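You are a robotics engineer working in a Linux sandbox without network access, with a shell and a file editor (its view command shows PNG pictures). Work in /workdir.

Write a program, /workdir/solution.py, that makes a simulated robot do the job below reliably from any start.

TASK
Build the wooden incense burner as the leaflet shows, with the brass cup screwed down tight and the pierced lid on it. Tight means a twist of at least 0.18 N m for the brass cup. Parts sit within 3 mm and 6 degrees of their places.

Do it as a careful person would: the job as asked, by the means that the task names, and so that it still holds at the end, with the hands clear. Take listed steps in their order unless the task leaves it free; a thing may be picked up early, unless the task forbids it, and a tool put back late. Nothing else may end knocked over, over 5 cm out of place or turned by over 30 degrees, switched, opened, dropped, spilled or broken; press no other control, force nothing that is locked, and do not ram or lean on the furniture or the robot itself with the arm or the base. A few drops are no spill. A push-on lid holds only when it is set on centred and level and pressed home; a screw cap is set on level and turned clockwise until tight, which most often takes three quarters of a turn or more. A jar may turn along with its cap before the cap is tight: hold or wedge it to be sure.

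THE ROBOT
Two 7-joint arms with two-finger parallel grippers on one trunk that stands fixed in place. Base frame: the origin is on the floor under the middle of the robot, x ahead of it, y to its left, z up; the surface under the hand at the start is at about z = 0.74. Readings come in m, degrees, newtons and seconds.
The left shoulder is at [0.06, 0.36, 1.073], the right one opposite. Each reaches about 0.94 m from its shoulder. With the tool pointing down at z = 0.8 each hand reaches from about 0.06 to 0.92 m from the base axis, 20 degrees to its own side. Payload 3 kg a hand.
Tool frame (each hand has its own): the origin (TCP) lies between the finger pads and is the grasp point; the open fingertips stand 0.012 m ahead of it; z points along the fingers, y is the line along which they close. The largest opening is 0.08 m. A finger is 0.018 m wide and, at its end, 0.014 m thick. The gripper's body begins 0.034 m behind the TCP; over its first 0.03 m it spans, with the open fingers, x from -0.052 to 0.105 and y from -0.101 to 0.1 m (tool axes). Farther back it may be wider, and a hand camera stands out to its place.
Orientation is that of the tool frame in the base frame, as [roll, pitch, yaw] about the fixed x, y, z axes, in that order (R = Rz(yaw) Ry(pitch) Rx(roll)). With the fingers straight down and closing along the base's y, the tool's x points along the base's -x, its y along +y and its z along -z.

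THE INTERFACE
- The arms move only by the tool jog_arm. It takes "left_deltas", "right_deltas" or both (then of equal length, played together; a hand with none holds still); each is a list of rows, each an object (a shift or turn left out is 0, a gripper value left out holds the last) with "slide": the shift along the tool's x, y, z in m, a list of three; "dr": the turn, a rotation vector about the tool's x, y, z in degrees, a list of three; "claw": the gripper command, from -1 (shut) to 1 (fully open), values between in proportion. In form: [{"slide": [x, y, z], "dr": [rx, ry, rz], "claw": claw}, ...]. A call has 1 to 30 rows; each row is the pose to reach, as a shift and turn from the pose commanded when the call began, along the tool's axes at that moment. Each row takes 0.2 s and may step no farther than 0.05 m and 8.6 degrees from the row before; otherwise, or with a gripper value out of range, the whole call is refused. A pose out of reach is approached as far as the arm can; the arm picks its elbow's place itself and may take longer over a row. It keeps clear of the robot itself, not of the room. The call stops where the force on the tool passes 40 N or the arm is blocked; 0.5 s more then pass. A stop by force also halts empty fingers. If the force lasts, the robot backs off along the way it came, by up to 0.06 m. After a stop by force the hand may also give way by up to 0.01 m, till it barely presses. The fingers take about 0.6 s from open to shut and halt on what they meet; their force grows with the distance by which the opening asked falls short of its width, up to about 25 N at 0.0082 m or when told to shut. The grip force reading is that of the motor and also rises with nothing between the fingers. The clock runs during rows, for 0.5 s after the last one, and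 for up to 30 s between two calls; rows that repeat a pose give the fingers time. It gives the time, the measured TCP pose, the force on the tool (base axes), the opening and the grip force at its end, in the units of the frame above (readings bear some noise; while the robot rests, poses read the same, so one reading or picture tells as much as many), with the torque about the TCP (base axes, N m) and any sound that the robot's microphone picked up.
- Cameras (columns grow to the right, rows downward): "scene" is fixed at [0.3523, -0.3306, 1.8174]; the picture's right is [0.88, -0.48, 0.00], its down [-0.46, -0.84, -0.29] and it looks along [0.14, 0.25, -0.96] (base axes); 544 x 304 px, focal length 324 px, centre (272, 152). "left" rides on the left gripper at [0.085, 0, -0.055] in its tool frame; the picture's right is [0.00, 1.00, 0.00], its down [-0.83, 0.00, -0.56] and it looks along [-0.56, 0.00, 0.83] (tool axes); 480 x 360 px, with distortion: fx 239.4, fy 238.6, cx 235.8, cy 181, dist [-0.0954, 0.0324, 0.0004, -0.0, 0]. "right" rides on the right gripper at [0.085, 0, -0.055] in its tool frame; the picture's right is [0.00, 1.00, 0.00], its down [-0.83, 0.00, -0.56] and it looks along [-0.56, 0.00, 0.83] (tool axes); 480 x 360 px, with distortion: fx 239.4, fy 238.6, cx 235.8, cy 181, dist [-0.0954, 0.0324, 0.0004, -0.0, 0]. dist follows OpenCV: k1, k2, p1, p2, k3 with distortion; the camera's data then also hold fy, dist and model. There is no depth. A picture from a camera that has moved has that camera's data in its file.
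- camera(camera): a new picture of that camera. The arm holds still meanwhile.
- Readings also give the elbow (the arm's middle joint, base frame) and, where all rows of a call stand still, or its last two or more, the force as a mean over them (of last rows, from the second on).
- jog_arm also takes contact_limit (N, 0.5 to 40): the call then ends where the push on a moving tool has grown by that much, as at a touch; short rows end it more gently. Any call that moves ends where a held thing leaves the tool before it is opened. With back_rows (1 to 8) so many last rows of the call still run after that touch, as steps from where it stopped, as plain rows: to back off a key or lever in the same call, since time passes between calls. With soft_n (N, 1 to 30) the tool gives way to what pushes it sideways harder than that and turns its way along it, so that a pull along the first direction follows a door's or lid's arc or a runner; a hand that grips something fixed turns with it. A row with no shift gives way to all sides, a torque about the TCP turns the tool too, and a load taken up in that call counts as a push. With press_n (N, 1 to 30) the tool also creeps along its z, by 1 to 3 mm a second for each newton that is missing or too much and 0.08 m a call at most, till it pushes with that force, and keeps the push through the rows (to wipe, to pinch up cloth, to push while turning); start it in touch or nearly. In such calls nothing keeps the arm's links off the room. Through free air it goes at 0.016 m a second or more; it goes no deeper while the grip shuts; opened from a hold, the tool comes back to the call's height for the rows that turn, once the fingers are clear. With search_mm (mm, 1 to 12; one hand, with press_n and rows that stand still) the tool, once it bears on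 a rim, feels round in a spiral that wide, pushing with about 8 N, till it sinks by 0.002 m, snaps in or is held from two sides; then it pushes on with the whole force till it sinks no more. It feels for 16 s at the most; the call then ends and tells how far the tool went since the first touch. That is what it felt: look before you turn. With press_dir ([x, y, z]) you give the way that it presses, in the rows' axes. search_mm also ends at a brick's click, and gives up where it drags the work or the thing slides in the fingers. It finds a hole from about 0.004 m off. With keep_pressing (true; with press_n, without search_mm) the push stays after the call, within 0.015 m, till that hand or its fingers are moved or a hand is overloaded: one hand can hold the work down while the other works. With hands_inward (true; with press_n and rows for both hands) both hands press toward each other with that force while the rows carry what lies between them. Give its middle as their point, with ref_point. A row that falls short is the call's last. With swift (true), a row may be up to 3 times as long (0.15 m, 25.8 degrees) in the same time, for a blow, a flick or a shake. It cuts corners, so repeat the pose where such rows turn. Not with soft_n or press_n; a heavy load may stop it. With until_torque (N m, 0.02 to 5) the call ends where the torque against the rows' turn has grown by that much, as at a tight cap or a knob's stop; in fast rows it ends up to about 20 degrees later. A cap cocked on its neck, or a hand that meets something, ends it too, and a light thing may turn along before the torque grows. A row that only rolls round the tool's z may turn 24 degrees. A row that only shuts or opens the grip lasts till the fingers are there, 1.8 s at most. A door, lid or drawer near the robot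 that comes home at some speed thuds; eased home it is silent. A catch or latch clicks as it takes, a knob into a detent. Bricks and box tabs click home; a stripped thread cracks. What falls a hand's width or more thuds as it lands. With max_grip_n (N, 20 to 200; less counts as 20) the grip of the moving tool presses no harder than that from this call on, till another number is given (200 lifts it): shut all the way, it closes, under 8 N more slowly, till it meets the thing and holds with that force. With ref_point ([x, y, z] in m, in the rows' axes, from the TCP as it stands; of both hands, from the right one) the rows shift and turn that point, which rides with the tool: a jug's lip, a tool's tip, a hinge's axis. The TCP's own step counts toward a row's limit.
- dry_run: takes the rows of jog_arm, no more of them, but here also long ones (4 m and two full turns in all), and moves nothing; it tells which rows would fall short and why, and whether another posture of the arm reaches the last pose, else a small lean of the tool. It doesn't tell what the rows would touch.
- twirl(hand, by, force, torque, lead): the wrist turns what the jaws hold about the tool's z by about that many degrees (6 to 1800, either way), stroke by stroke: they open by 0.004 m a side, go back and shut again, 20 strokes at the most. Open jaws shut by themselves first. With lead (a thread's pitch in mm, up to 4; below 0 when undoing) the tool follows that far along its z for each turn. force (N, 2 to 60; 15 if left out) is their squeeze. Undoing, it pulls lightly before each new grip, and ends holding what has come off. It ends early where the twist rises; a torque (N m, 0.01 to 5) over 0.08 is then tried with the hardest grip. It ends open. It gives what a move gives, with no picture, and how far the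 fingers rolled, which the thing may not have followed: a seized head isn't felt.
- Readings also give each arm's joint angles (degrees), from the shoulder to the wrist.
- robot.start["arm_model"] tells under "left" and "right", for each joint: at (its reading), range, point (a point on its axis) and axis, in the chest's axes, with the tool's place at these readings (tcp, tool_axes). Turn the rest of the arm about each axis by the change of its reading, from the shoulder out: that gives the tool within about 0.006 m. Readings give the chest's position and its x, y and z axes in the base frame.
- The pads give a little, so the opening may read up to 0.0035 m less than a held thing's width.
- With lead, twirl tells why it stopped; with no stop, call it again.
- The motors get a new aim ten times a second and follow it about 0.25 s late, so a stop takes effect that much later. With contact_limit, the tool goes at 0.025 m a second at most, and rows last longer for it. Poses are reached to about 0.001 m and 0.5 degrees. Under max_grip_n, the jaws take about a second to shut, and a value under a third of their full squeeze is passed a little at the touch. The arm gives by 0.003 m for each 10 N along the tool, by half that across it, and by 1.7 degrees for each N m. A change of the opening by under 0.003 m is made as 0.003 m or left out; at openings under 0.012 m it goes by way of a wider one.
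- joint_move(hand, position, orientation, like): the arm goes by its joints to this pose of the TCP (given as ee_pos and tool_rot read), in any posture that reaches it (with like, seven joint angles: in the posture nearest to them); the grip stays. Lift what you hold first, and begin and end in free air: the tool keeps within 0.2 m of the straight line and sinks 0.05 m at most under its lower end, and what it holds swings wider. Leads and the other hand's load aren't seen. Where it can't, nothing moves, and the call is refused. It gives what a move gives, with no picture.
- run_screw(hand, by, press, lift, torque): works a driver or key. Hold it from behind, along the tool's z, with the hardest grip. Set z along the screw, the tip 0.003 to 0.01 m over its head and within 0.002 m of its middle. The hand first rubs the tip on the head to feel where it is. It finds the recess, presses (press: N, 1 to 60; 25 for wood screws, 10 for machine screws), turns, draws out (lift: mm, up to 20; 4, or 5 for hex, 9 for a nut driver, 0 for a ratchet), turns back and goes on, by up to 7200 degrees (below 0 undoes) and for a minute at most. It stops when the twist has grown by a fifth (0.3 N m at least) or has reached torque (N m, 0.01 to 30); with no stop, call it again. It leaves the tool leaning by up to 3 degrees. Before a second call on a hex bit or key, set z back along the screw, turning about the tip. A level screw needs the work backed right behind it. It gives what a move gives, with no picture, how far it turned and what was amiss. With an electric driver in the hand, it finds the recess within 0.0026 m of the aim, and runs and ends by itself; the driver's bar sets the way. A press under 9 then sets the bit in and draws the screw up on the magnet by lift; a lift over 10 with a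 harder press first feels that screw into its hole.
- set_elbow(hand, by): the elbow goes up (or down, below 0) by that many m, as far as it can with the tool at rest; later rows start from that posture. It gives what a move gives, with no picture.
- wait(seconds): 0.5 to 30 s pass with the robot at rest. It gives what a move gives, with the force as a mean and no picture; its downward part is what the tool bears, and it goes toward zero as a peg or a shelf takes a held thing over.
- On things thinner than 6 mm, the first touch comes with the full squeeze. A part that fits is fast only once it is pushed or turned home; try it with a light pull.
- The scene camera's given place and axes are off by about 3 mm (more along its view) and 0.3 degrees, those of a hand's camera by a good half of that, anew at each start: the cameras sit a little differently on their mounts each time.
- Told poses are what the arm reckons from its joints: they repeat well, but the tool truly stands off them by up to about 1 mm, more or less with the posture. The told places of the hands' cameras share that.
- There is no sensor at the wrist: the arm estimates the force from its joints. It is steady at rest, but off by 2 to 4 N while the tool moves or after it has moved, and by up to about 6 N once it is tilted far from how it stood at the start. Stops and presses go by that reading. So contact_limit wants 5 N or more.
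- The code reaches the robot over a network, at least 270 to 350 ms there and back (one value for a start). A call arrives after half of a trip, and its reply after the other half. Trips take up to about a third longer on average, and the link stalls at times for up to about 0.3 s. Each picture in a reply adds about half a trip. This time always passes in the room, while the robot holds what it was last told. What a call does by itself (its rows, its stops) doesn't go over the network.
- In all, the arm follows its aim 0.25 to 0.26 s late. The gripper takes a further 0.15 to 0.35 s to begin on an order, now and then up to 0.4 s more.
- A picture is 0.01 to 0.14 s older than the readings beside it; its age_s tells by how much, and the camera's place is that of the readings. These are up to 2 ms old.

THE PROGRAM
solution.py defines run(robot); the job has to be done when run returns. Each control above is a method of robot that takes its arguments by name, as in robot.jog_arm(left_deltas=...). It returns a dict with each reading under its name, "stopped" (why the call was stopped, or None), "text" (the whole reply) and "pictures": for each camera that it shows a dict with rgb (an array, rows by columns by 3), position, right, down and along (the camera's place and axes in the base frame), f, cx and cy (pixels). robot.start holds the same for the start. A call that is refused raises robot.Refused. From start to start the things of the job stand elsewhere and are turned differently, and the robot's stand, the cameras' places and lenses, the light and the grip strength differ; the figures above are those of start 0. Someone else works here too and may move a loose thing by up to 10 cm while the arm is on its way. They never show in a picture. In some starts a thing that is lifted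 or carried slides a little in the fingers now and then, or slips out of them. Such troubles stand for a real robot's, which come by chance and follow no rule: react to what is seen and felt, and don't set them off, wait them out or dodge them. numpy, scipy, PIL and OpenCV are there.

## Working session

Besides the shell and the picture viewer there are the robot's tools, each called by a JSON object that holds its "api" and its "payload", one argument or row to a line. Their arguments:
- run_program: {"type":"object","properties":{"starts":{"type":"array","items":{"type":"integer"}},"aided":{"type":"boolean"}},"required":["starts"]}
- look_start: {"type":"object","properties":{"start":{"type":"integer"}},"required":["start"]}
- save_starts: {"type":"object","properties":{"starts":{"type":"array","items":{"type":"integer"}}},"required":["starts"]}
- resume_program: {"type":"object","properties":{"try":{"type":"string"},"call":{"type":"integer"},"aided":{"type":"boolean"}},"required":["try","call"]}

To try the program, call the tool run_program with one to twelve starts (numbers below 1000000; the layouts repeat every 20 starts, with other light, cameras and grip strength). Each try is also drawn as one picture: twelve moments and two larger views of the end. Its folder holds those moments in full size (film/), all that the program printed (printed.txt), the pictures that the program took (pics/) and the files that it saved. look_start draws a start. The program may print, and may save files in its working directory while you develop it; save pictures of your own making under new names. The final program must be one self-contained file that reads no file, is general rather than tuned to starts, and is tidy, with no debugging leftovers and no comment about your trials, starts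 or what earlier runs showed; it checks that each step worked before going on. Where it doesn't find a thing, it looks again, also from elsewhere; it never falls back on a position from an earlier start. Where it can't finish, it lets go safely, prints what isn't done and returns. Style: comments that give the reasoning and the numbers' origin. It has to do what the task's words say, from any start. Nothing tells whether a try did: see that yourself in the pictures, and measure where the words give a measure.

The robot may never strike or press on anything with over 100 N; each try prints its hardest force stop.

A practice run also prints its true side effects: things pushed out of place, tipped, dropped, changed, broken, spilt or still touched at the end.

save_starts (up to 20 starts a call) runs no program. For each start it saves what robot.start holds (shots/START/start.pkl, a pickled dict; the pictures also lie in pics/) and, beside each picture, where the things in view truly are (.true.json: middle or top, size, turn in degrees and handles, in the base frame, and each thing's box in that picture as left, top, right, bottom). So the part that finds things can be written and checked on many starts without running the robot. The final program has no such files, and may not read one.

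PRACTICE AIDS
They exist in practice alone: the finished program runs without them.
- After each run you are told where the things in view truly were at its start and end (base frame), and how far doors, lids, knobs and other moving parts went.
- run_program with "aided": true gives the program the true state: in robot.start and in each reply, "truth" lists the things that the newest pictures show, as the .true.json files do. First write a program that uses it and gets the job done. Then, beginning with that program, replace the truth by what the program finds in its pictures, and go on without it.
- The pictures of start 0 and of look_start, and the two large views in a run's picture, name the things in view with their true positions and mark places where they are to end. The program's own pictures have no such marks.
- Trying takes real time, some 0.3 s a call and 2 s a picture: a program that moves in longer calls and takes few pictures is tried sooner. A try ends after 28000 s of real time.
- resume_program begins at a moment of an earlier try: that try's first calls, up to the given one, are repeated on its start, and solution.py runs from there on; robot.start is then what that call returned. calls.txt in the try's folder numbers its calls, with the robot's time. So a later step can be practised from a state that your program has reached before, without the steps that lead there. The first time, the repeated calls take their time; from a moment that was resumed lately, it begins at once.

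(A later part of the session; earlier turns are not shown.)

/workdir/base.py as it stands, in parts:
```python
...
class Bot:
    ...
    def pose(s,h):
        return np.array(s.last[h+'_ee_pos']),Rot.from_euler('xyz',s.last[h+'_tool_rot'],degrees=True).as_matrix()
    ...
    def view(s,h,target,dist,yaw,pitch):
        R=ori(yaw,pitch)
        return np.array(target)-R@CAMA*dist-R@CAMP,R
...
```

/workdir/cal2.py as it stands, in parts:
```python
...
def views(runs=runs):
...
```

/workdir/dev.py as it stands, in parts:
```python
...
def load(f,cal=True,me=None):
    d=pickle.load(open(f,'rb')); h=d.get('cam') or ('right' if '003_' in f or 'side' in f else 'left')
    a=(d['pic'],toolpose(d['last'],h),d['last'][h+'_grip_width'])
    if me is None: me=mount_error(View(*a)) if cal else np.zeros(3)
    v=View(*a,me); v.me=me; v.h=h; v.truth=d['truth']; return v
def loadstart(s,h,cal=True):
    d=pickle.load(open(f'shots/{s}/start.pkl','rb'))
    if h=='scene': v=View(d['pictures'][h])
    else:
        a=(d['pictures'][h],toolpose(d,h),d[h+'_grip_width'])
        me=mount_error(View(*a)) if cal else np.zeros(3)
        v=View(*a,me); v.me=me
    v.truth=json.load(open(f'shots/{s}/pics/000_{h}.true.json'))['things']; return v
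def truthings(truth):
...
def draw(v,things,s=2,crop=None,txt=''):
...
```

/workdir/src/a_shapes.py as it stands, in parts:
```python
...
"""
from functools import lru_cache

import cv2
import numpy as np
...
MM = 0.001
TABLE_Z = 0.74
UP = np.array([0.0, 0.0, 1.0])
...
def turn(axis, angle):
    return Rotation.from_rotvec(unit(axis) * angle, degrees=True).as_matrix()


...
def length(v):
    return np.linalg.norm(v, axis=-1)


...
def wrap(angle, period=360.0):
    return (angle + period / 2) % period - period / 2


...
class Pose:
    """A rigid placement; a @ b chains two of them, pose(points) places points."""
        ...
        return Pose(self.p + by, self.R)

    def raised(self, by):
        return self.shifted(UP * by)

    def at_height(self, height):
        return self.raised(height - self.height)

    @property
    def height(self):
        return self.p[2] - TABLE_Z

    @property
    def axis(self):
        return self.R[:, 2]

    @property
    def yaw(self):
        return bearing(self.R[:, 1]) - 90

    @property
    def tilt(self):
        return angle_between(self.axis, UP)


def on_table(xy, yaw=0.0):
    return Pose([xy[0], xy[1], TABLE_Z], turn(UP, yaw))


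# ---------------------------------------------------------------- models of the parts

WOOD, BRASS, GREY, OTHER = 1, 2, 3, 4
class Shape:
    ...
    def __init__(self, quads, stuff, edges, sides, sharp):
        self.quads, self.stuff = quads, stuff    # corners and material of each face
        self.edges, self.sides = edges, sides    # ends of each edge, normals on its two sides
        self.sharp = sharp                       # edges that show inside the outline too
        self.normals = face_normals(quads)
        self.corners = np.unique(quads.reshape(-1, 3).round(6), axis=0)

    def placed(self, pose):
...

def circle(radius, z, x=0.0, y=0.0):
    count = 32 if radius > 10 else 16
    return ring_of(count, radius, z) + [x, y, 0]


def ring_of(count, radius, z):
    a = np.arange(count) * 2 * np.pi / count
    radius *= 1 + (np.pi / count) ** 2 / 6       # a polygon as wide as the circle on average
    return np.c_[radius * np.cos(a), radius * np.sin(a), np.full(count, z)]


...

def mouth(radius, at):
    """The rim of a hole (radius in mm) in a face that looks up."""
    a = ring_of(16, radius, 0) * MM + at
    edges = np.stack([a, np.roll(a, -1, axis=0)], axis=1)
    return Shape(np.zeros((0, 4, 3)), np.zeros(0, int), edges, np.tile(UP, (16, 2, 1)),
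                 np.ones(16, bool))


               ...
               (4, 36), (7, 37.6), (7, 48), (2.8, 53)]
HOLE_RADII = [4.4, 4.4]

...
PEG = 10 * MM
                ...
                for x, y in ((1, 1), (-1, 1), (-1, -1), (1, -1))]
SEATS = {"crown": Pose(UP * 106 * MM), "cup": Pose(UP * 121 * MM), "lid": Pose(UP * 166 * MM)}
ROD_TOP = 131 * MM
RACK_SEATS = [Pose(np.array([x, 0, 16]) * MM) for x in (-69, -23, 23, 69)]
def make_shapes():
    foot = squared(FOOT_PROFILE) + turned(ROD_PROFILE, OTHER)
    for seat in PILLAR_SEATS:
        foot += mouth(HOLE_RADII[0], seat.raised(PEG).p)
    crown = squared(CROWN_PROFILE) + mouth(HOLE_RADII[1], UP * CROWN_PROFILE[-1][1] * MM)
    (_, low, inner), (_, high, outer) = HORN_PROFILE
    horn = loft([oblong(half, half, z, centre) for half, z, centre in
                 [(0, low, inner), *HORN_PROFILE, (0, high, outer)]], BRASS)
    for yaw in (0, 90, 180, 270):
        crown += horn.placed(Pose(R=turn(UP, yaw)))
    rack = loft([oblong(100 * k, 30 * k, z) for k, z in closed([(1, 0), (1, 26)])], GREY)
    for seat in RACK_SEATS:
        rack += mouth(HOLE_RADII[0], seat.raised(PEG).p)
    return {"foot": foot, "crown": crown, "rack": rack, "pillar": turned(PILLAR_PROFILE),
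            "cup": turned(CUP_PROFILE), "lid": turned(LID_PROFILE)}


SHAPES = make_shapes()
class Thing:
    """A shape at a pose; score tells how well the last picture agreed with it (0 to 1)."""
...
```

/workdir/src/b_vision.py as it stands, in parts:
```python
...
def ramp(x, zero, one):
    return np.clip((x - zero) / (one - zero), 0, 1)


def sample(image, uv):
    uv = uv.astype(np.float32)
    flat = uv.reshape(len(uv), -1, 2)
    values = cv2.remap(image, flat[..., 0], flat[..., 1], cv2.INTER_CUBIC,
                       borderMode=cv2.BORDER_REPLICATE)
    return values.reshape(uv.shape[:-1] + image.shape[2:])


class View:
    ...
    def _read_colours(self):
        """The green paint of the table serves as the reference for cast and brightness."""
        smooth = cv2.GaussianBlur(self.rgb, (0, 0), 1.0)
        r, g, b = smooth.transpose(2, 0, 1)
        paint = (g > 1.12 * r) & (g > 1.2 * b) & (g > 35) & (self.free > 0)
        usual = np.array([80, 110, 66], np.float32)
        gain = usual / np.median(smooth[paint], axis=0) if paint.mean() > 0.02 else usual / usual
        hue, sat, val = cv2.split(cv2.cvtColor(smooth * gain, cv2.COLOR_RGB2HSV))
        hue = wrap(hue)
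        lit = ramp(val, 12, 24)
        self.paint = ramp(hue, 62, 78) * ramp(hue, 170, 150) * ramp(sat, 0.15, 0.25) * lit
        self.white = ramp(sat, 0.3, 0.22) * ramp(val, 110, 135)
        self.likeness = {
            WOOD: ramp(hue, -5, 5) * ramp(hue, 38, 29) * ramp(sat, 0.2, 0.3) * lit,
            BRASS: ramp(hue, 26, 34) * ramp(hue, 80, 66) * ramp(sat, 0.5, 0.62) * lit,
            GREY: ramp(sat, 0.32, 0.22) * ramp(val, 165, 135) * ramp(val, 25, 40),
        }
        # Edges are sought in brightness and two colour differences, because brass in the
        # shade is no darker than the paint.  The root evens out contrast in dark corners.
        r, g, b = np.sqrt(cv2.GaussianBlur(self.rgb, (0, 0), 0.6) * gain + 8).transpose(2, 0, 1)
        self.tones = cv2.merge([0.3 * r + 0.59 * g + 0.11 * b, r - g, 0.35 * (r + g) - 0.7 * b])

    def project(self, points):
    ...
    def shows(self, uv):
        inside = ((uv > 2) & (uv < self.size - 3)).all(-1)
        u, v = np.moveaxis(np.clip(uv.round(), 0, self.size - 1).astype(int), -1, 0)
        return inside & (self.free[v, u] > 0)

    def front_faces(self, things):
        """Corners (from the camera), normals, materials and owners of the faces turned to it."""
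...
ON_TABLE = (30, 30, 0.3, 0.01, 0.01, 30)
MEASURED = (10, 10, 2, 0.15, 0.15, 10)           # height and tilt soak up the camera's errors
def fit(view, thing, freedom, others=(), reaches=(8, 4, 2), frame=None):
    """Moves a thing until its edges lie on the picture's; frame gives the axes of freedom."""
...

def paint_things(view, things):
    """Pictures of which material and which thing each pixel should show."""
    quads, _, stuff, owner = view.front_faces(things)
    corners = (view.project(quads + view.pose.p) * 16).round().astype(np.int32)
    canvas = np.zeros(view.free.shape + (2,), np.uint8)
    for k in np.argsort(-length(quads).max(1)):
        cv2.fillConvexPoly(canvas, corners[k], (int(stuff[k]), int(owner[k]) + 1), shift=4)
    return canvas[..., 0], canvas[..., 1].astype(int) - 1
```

View /workdir/v/a.png

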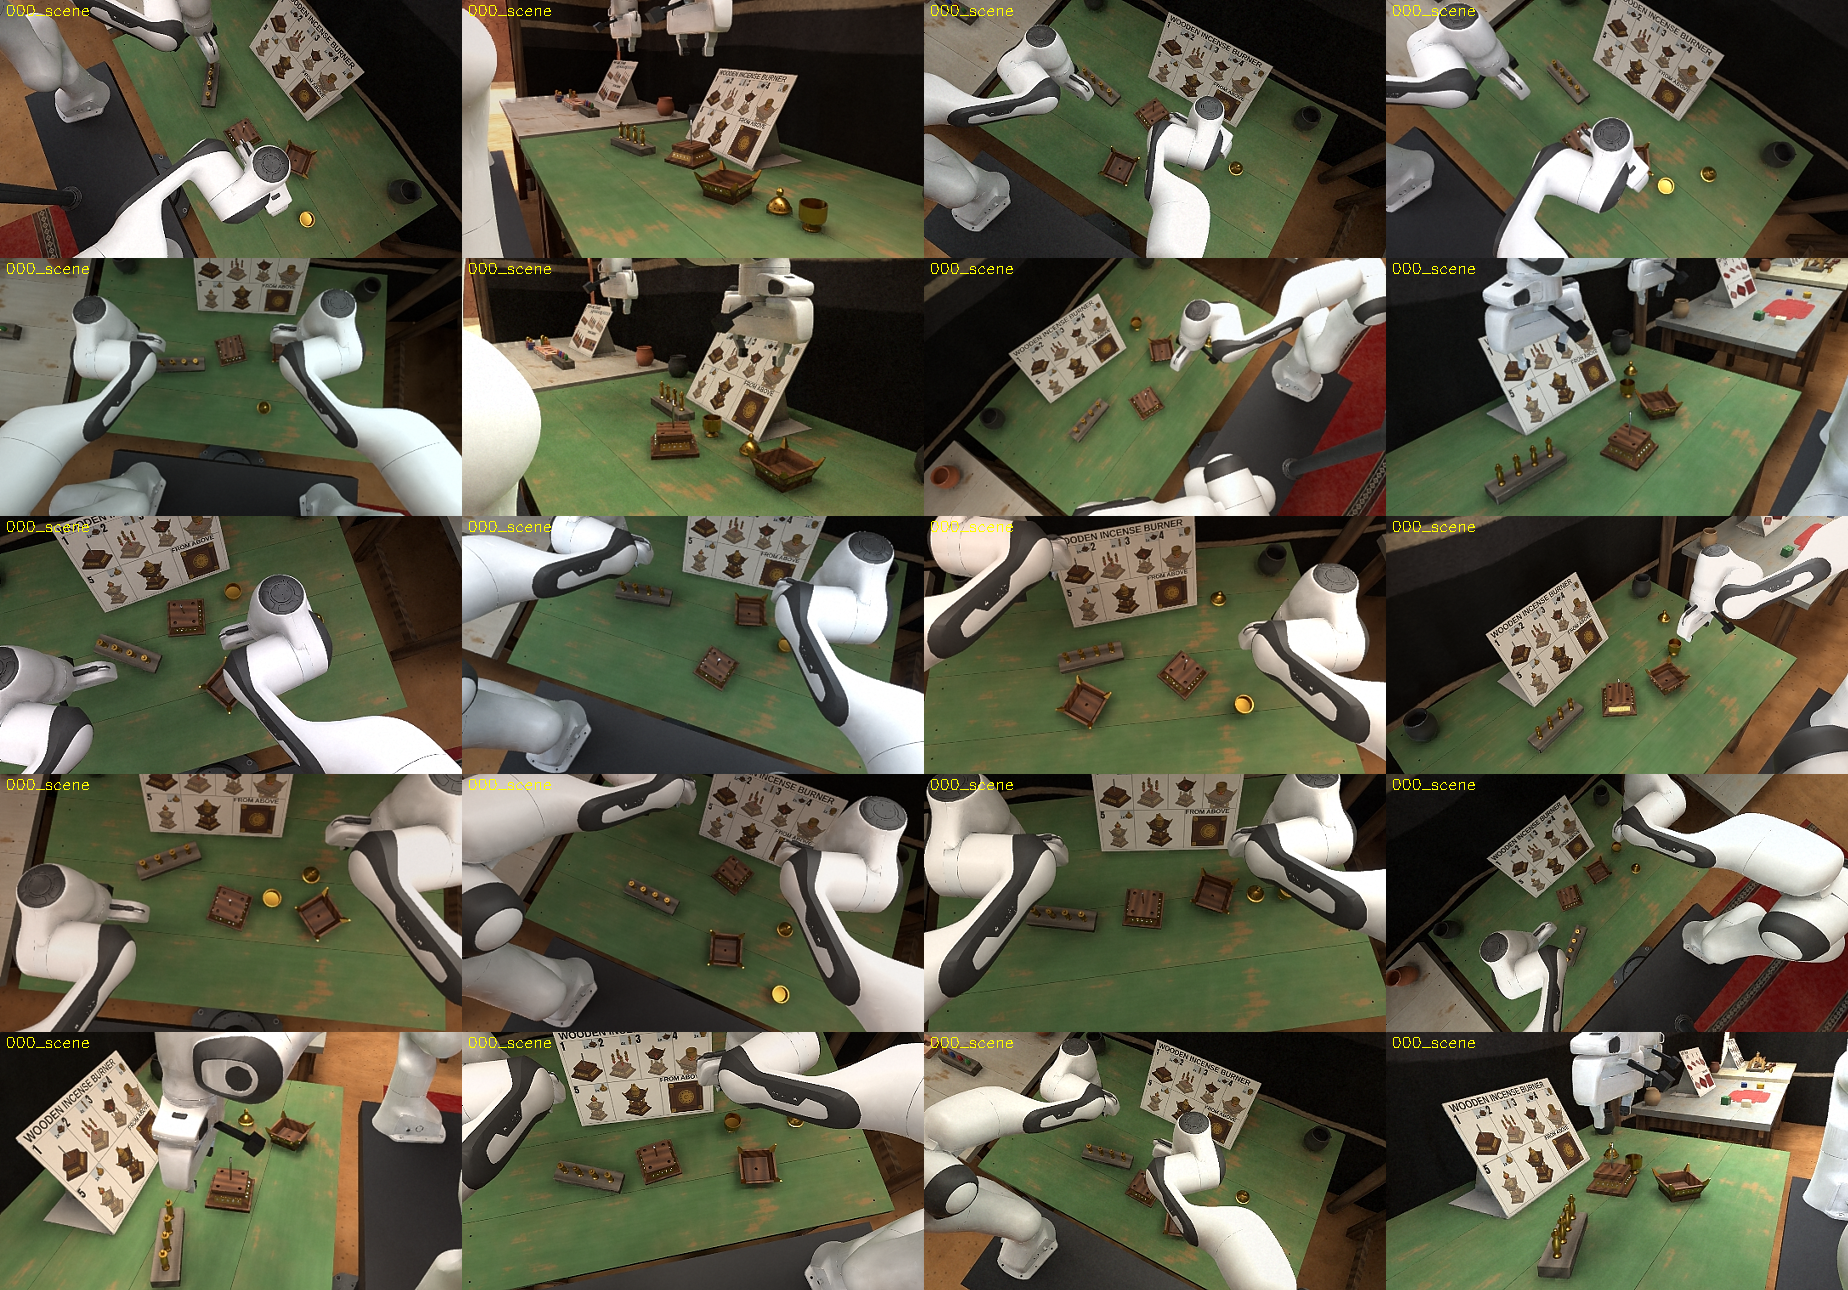

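```bash
cd /workdir && for s in 0 3 16; do echo == $s; python - $s <<'E'
import re,sys
L=open(f'runs/012_start{sys.argv[1]}/printed.txt').read().split('\n')
for i,l in enumerate(L):
    if l.startswith('stroke'):
        m=re.search(r"t ([\d.]+) p (\[.*?\]) r \[.*?, ([-\d.]+)\] F (\[.*?\]) M (\[.*?\]) w ([\d.]+) g ([\d.]+)",l); print('STOP' if 'stopped' in L[i-1] else '    ',*m.groups(),re.sub(r'truth:| t0\S*','',L[i+1]).strip())
    if l.startswith('twist'): print('      ',l,re.sub(r'truth:| t0\S*','',L[i+1]).strip())
E
done
```

```text
== 0
     192.8 [0.4948, -0.0311, 0.9083] 147.1 [-2.8, -5.1, 8.9] [-0.23, -0.14, -0.14] 0.052 25.0 foot [0.493, -0.03, 0.806] y93 | cup [0.493, -0.03, 0.891] y43
     209.4 [0.494, -0.0296, 0.9044] 147.5 [-2.1, -2.6, 7.5] [-0.19, -0.16, -0.08] 0.0525 25.2 foot [0.493, -0.029, 0.806] y93 | cup [0.493, -0.029, 0.89] y173
     226.1 [0.4934, -0.03, 0.907] 147.6 [-4.1, -1.9, 9.1] [0.02, -0.32, -0.03] 0.0525 24.9 foot [0.493, -0.029, 0.806] y93 | cup [0.493, -0.029, 0.889] y-57
     242.3 [0.4932, -0.0296, 0.9064] 147.4 [-4.0, -0.5, 8.4] [0.0, 0.11, -0.15] 0.052 25.0 foot [0.493, -0.029, 0.806] y93 | cup [0.493, -0.029, 0.889] y73
     258.2 [0.4933, -0.0299, 0.905] 147.4 [-2.2, -1.9, 6.8] [-0.05, -0.03, -0.03] 0.0515 24.9 foot [0.493, -0.029, 0.806] y93 | cup [0.493, -0.029, 0.888] y-157
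STOP 271.8 [0.4929, -0.0298, 0.9054] -15.0 [-0.5, 1.4, 0.9] [0.01, -0.16, -0.13] 0.052 25.1 foot [0.493, -0.029, 0.806] y93 | cup [0.493, -0.029, 0.888] y171
       twist -0.11 [-0.13, -0.09, 0.0, -0.07, -0.16, -0.02, -0.16, -0.24] foot [0.493, -0.029, 0.806] y93 | cup [0.493, -0.029, 0.888] y159
     290.8 [0.494, -0.0303, 0.9049] 147.1 [-0.1, -0.2, 7.8] [-0.01, -0.05, -0.29] 0.052 25.1 foot [0.493, -0.029, 0.806] y93 | cup [0.493, -0.029, 0.887] y-71
STOP 306.1 [0.4946, -0.0301, 0.9072] -172.9 [-0.9, -0.8, 0.9] [0.01, -0.13, -0.04] 0.0525 24.6 foot [0.493, -0.029, 0.806] y93 | cup [0.493, -0.029, 0.887] y100
       twist 0.3 [0.32, 0.4, 0.17, 0.3, 0.32, 0.33, 0.31, 0.28] foot [0.493, -0.028, 0.806] y90 | cup [0.494, -0.028, 0.887] y91
STOP 327.1 [0.494, -0.029, 0.9069] -16.6 [-1.3, -0.4, 2.3] [-0.01, -0.37, -0.24] 0.0515 22.8 foot [0.494, -0.029, 0.806] y62 | cup [0.494, -0.029, 0.887] y63
       twist 0.37 [0.2, 0.34, 0.48, 0.27, 0.33, 0.47, 0.35, 0.54] foot [0.494, -0.027, 0.806] y54 | cup [0.494, -0.027, 0.887] y53
== 3
     195.2 [0.5288, -0.0184, 0.9099] 146.0 [-0.8, -1.8, 6.3] [0.25, 0.19, -0.03] 0.0515 37.3 foot [0.529, -0.019, 0.806] y80 | cup [0.529, -0.019, 0.891] y112
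     211.1 [0.5298, -0.0191, 0.9042] 146.1 [-1.1, -1.8, 8.6] [-0.2, 0.26, -0.16] 0.0522 37.4 foot [0.529, -0.019, 0.806] y80 | cup [0.529, -0.019, 0.89] y-118
     226.7 [0.5303, -0.0193, 0.9042] 145.9 [2.8, -0.9, 8.9] [-0.39, 0.14, -0.16] 0.0526 37.3 foot [0.529, -0.019, 0.806] y80 | cup [0.529, -0.019, 0.889] y12
     243.0 [0.5282, -0.0173, 0.907] 145.9 [-4.6, 0.0, 8.4] [0.32, 0.28, 0.08] 0.0522 37.2 foot [0.529, -0.018, 0.806] y92 | cup [0.529, -0.018, 0.889] y152
     258.8 [0.5292, -0.0184, 0.9064] 146.0 [1.3, -1.7, 8.2] [0.05, 0.17, -0.08] 0.0526 36.9 foot [0.529, -0.018, 0.806] y92 | cup [0.529, -0.018, 0.888] y-78
STOP 276.1 [0.5293, -0.0185, 0.9058] -179.5 [0.8, -0.8, 0.4] [0.43, 0.25, -0.29] 0.0522 36.8 foot [0.529, -0.019, 0.806] y92 | cup [0.529, -0.019, 0.888] y86
       twist -0.13 [-0.15, -0.26, -0.15, -0.04, -0.09, -0.15, -0.1, -0.1] foot [0.529, -0.018, 0.806] y92 | cup [0.529, -0.018, 0.888] y74
     299.3 [0.5298, -0.019, 0.9066] 146.0 [2.2, -1.2, 7.6] [-0.17, 0.32, 0.07] 0.0515 37.2 foot [0.529, -0.019, 0.806] y92 | cup [0.529, -0.019, 0.887] y-157
STOP 312.2 [0.529, -0.0197, 0.9069] 1.1 [2.5, -3.4, 0.1] [0.4, 0.5, -0.25] 0.0518 36.5 foot [0.529, -0.02, 0.806] y103 | cup [0.529, -0.02, 0.887] y-172
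       twist 0.33 [0.15, 0.12, 0.36, 0.44, 0.44, 0.45, 0.1, 0.55] foot [0.53, -0.018, 0.806] y97 | cup [0.53, -0.018, 0.887] y179
STOP 327.9 [0.5292, -0.0202, 0.9044] 11.7 [0.8, -0.4, 0.3] [0.09, 0.0, -0.24] 0.0515 35.4 foot [0.531, -0.02, 0.806] y99 | cup [0.531, -0.02, 0.887] y-180
       twist 0.36 [0.11, 0.44, 0.32, 0.41, 0.33, 0.33, 0.39, 0.58] foot [0.532, -0.019, 0.806] y89 | cup [0.532, -0.019, 0.887] y170
== 16
     187.3 [0.505, 0.0902, 0.9087] 155.3 [-0.7, -2.2, 5.9] [-0.15, 0.31, 0.15] 0.0524 25.7 foot [0.505, 0.09, 0.806] y-174 | cup [0.505, 0.09, 0.891] y-94
STOP 201.3 [0.5046, 0.0906, 0.9053] -16.1 [1.2, -0.8, 1.6] [-0.08, 0.24, 0.01] 0.0521 26.1 foot [0.505, 0.09, 0.806] y-174 | cup [0.505, 0.09, 0.891] y-135
       twist 0.06 [0.06, 0.04, 0.06, 0.06, 0.07, 0.08, 0.06, 0.03] foot [0.505, 0.09, 0.806] y-174 | cup [0.505, 0.09, 0.891] y-147
     221.4 [0.5056, 0.0902, 0.9039] 155.1 [0.7, -1.9, 8.5] [-0.14, 0.36, 0.07] 0.0519 25.9 foot [0.505, 0.09, 0.806] y-174 | cup [0.505, 0.09, 0.89] y-17
STOP 238.6 [0.5055, 0.0903, 0.9063] 162.6 [-0.1, -0.7, 0.0] [0.06, 0.06, 0.11] 0.0524 26.1 foot [0.505, 0.09, 0.806] y-174 | cup [0.505, 0.09, 0.889] y120
       twist 0.1 [0.13, 0.09, 0.07, 0.09, 0.09, 0.1, 0.09, 0.13] foot [0.505, 0.09, 0.806] y-174 | cup [0.505, 0.09, 0.889] y108
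     263.4 [0.5057, 0.0902, 0.9042] 155.4 [2.1, -0.9, 7.3] [-0.13, 0.32, -0.03] 0.0519 25.8 foot [0.505, 0.09, 0.806] y-174 | cup [0.505, 0.09, 0.889] y-122
STOP 277.0 [0.5047, 0.0906, 0.9042] -19.7 [0.5, 0.3, 0.1] [-0.05, 0.12, 0.18] 0.0515 26.0 foot [0.506, 0.09, 0.806] y-174 | cup [0.506, 0.09, 0.889] y-166
       twist 0.12 [0.21, 0.21, 0.14, 0.1, 0.08, 0.07, 0.06, 0.05] foot [0.506, 0.09, 0.806] y-174 | cup [0.506, 0.09, 0.889] y-178
     297.0 [0.5062, 0.0903, 0.9043] 155.1 [3.9, 0.9, 8.3] [-0.41, 0.29, -0.06] 0.0524 25.7 foot [0.506, 0.09, 0.806] y-174 | cup [0.506, 0.09, 0.888] y-49
     313.1 [0.506, 0.0903, 0.9061] 155.3 [3.3, -0.5, 4.6] [-0.39, 0.44, 0.19] 0.0521 25.8 foot [0.506, 0.09, 0.806] y-174 | cup [0.506, 0.09, 0.887] y81
STOP 327.1 [0.505, 0.0902, 0.9053] -85.5 [1.8, -3.6, 1.3] [0.2, 0.35, 0.1] 0.0521 25.9 foot [0.505, 0.09, 0.806] y174 | cup [0.505, 0.09, 0.887] y-24
       twist 0.06 [0.09, 0.11, 0.13, 0.1, 0.05, -0.02, 0.01, 0.0] foot [0.505, 0.09, 0.806] y174 | cup [0.505, 0.09, 0.887] y-36
STOP 345.6 [0.5053, 0.0911, 0.9038] 18.4 [2.4, 2.1, 0.0] [-0.18, 0.58, 0.01] 0.0519 25.9 foot [0.506, 0.091, 0.806] y165 | cup [0.506, 0.091, 0.887] y-35
       twist 0.22 [0.03, 0.08, 0.11, 0.07, 0.17, 0.21, 0.4, 0.69] foot [0.506, 0.091, 0.806] y164 | cup [0.506, 0.091, 0.887] y-46
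```

```bash
cd /workdir && export OMP_NUM_THREADS=1 OPENBLAS_NUM_THREADS=1 && python - <<'E'
s=open('src/a_shapes.py').read()
s=s.replace('from functools import lru_cache\n\n','')
s=s.replace('''    for seat in RACK_SEATS:
        rack += mouth(HOLE_RADII[0], seat.raised(PEG).p)
''','')
s=s.replace('HOLE_RADII = [4.4, 4.4]','HOLE_RADIUS = 4.4').replace('mouth(HOLE_RADII[0], ','mouth(').replace('mouth(HOLE_RADII[1], ','mouth(')
s=s.replace('''def mouth(radius, at):
    """The rim of a hole (radius in mm) in a face that looks up."""
    a = ring_of(16, radius, 0) * MM + at''','''def mouth(at):
    """The rim of a hole in a face that looks up."""
    a = ring_of(16, HOLE_RADIUS, 0) * MM + at''')
a=s.index('def circle(');b=s.index('def ring_of')
s=s[:a]+s[b:]
s=s.replace('Pose(UP * 166 * MM)','Pose(UP * 165.5 * MM)')
s=s.replace('''        self.corners = np.unique(quads.reshape(-1, 3).round(6), axis=0)
''','''        self.corners = np.unique(edges.reshape(-1, 3).round(6), axis=0)
''')
a=s.index('def on_table(');b=s.index('# ---------------------------------------------------------------- models')
s=s[:a]+s[b:]
s=s.replace('''    @property
    def middle(self):
        return (self.corners.min(0) + self.corners.max(0)) / 2
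''','''    @property
    def middle(self):
        return (self.corners.min(0) + self.corners.max(0)) / 2

    def resting(self, xy, yaw, tilt):
        """Its pose on the table with its middle over xy, tipped by tilt toward yaw."""
        R = turn(UP, yaw) @ turn([0, 1, 0], tilt)
        x, y, _ = R @ self.middle
        return Pose([xy[0] - x, xy[1] - y, TABLE_Z - (self.corners @ R[2]).min()], R)
''')
open('src/a_shapes.py','w').write(s)

s=open('src/b_vision.py').read()
a=s.index('        self.likeness = {');b=s.index('        # Edges are sought')
s=s[:a]+'''        wood = ramp(hue, -5, 5) * ramp(hue, 38, 29) * ramp(sat, 0.2, 0.3) * lit
        brass = ramp(hue, 26, 34) * ramp(hue, 80, 66) * ramp(sat, 0.5, 0.62) * lit
        grey = ramp(sat, 0.32, 0.22) * ramp(val, 165, 135) * ramp(val, 25, 40)
        # The wood carries brass trim, brass mirrors the wood, and pillars stand on the rack.
        self.likeness = {WOOD: np.minimum(wood + 0.8 * brass, 1),
                         BRASS: np.minimum(brass + 0.4 * wood, 1),
                         GREY: np.minimum(grey + 0.5 * brass, 1)}
'''+s[b:]
a=s.index('def paint_things')
s=s[:a]+'''def colour_agreement(view, thing, others):
    """Near 1 if the thing's pixels show its materials and the pixels round it don't."""
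    quads, _, stuff, owner = view.front_faces([thing, *others])
    corners = (view.project(quads + view.pose.p) * 16).round().astype(np.int32)
    canvas = np.zeros(view.free.shape, np.uint8)
    for k in np.argsort(-length(quads).max(1)):
        cv2.fillConvexPoly(canvas, corners[k], OTHER if owner[k] else int(stuff[k]), shift=4)
    canvas[view.free == 0] = OTHER
    own = (canvas > 0) & (canvas < OTHER)
    if own.sum() < 40:
        return 0.0
    inside = sum(view.likeness[kind][canvas == kind].sum() for kind in view.likeness) / own.sum()
    gap = cv2.distanceTransform((~own).astype(np.uint8), cv2.DIST_L2, 3)
    around = (gap > 2) & (gap < 7) & (canvas == 0)
    outside = view.likeness[thing.shape.stuff[0]][around].sum() / (around.sum() + 50)
    return float(ramp(inside, 0.3, 0.8) * ramp(outside, 0.8, 0.1))


def measure(view, thing, freedom, others=(), reaches=(8, 4, 2), frame=None):
    """A fit whose score also counts the colours and how much of the thing is in the picture."""
    thing = fit(view, thing, freedom, others, reaches, frame)
    if thing.score:
        shown = view.shows(view.project(thing.pose(thing.shape.corners))).mean()
        thing.score *= colour_agreement(view, thing, others) * ramp(shown, 0.2, 0.55)
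    return thing


# ---------------------------------------------------------------- searching a whole picture

# The part of the table that either hand reaches, as a grid of 5 mm cells.
CELL = 5 * MM
GRID = np.stack(np.meshgrid(np.arange(0.15, 0.95, CELL), np.arange(-0.7, 0.7, CELL), [TABLE_Z],
                            indexing="ij"), axis=-1)[:, :, 0]


def from_above(view, image, height=0.0):
    uv = view.project(GRID + UP * height)
    return sample(image, uv) * view.shows(uv)


def blobs(view, image, height, width):
    """Places on the table where a patch of about that width stands out in image."""
    plan = from_above(view, image, height)
    sigma = width / CELL / 3
    contrast = cv2.GaussianBlur(plan, (0, 0), sigma) - cv2.GaussianBlur(plan, (0, 0), 2.5 * sigma)
    peaks = (contrast > 0.12) & (contrast == cv2.dilate(contrast, np.ones((9, 9))))
    return GRID[peaks][np.argsort(-contrast[peaks])][:, :2]


def cover(view, evidence, shape, pose):
    """Sum of the evidence inside a shape's convex outline, and the outline's area in pixels."""
    hull = cv2.convexHull(view.project(pose(shape.corners)).astype(np.float32))
    mask = np.zeros(evidence.shape, np.uint8)
    cv2.fillConvexPoly(mask, (hull * 16).astype(np.int32), 1, shift=4)
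    return cv2.mean(evidence, mask)[0] * cv2.countNonZero(mask), cv2.contourArea(hull)


def cover_blob(view, evidence, shape, xy, yaw, tilt):
    """Slides and turns a resting shape until it covers as much of its colour as it can."""
    def worth(q):
        return cover(view, evidence, shape, shape.resting(q[:2], q[2], tilt))[0]

    place = np.array([*xy, yaw])
    best = worth(place)
    for size in (12, 12, 12, 6, 6, 3):
        for step in np.diag([MM, MM, 1]) * size:
            for trial in (place + step, place - step):
                value = worth(trial)
                if value > best:
                    best, place = value, trial
    return shape.resting(place[:2], place[2], tilt)


def detect(view, shape, width, attitudes, others=()):
    """Every place where the shape may rest on the table in one of the attitudes (yaw, tilt)."""
    likeness = view.likeness[shape.stuff[0]]
    evidence = (likeness - 0.45) * view.free
    found = []
    for xy in blobs(view, likeness, 0.025, width)[:5]:
        poses = [cover_blob(view, evidence, shape, xy, yaw, tilt) for yaw, tilt in attitudes]
        covers = [cover(view, evidence, shape, pose) for pose in poses]
        for k in np.argsort([-total for total, _ in covers])[:2]:
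            if covers[k][0] > 0.1 * covers[k][1]:
                thing = fit(view, Thing(shape, poses[k]), ON_TABLE, others, (12, 6))
                found.append(measure(view, thing, MEASURED, others, (4, 2)))
    return sorted(found, key=lambda thing: -thing.score)


'''
open('src/b_vision.py','w').write(s)
E
cat > t4.py <<'E'
from dev import *
from cal2 import views
V=views()
K={'foot':(0.11,[(0,0),(30,0),(60,0)]),'crown':(0.11,[(0,0),(30,0),(60,0)]),'rack':(0.1,[(a,0) for a in(0,45,90,135)]),'cup':(0.05,[(0,0)]),'lid':(0.05,[(0,0)])}
V=[v for v in V if os.path.basename(v.f)[:2] in('sv','s0','ca') or 'p0over' in v.f]
for s in range(20):
    for h in('left','right'):
        v=loadstart(s,h); v.T=truthings(json.load(open(f'shots/{s}/pics/000_scene.true.json'))['things']); v.f=f'{s}{h}'; V.append(v)
pickle.dump([v.f for v in V],open('/tmp/f.pkl','wb'))
for n,(w,att) in K.items():
    hit=[];miss=[];fal=[];err=[];t0=time.time()
    for v in V:
        T=[t for t in v.T if t.name==n]
        if not T: continue
        t=T[0]; shown=v.shows(v.project(t.pose(t.shape.corners))).mean()
        D=detect(v,SHAPES[n],w,att)
        per={'foot':90,'crown':90,'rack':180}.get(n)
        ok=[d for d in D if length(d.pose.p-t.pose.p)<0.012 and (not per or abs(wrap(d.pose.yaw-t.pose.yaw,per))<6)]
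        if shown>0.8:
            if ok: hit.append((round(ok[0].score,2),v.f)); err.append((ok[0].pose.p-t.pose.p)*1000)
            else: miss.append(v.f)
        bad=[d for d in D if d not in ok]
        if bad: d=bad[0]; near=min(v.T,key=lambda o:length(o.pose.p-d.pose.p)); fal.append((round(d.score,2),v.f[5:],near.name,round(length(near.pose.p-d.pose.p),3)))
    print(n,'hits',len(hit),np.percentile([h[0] for h in hit],[0,10,50]),'err',np.mean(err,0),np.std(err,0),'miss',miss,'t',round((time.time()-t0)/len(V),2))
    print('   false',[tuple(map(str,f)) for f in sorted(fal)[::-1][:4]])
E
python t4.py
```

```text
foot hits 80 [0.69 0.84 0.89] err [ 0.26 -0.19 -1.28] [1.24 1.33 1.31] miss [] t 0.12
   false [('0.64', 't', 'crown', '0.004'), ('0.59', 't', 'cup', '0.215'), ('0.55', 'ht', 'crown', '0.005'), ('0.53', 't', 'crown', '0.242')]
crown hits 34 [0.64 0.87 0.93] err [-0.68 -1.    0.04] [1.85 1.22 1.2 ] miss [] t 0.12
   false [('0.59', 'ht', 'foot', '0.216'), ('0.57', '012_start10/cal_right50.pkl', 'crown', '0.005'), ('0.55', 't', 'foot', '0.017'), ('0.55', 't', 'cup', '0.152')]
rack hits 35 [0.44 0.57 0.75] err [ 0.65 -0.15 -2.12] [1.72 1.1  1.13] miss ['runs/012_start0/cal_left30.pkl', 'runs/012_start0/cal_right140.pkl', 'runs/012_start1/cal_right50.pkl', 'runs/012_start16/cal_right140.pkl', 'runs/012_start8/cal_left30.pkl'] t 0.09
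   false [('0.55', '006_start17/sv_l.pkl', 'pillar', '0.535'), ('0.53', '012_start1/cal_right50.pkl', 'pillar', '0.016'), ('0.51', 't', 'pillar', '0.685'), ('0.49', 't', 'pillar', '0.543')]
cup hits 52 [0.74 0.78 0.85] err [-0.03 -0.55  0.06] [1.47 1.11 1.81] miss ['12right'] t 0.07
   false [('0.71', 'ht', 'lid', '0.003'), ('0.63', 't', 'lid', '0.004'), ('0.62', 'ht', 'lid', '0.006'), ('0.62', '012_start0/sv2_r.pkl', 'lid', '0.006')]
lid hits 47 [0.69 0.79 0.87] err [-1.39  0.21  0.21] [1.89 1.03 0.75] miss ['runs/012_start1/cal_right-40.pkl'] t 0.08
   false [('0.82', '012_start10/sv2_r.pkl', 'cup', '0.002'), ('0.74', '012_start10/sv_r.pkl', 'cup', '0.006'), ('0.66', 'ht', 'cup', '0.004'), ('0.64', 't', 'cup', '0.017')]
```

```bash
cd /workdir && export OMP_NUM_THREADS=1 OPENBLAS_NUM_THREADS=1 && python - <<'E'
s=open('t4.py').read()
s=s.replace("v.f=f'{s}{h}'","v.f=f'shot/{s}{h}'")
s=s.replace("else: miss.append(v.f)","else: miss.append(v.f[5:]); len(miss)<4 and ims.append(draw(v,D[:1] or [t],2,130,n+' MISS'))")
s=s.replace("round(length(near.pose.p-d.pose.p),3)))","round(length(near.pose.p-d.pose.p),3),v,d))")
s=s.replace("[tuple(map(str,f)) for f in sorted(fal)[::-1][:4]])","[' '.join(map(str,f[:4])) for f in sorted(fal)[::-1][:4]])\n    ims+=[draw(f[4],[f[5]],2,130,f'{n} {f[0]}') for f in sorted(fal)[::-1][:4]]\ntile(ims,7,'v/a.png')")
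s=s.replace("for n,(w,att)","ims=[]\nfor n,(w,att)")
open('t4.py','w').write(s)
E
python t4.py >/dev/null
```

```text
(no output)
```

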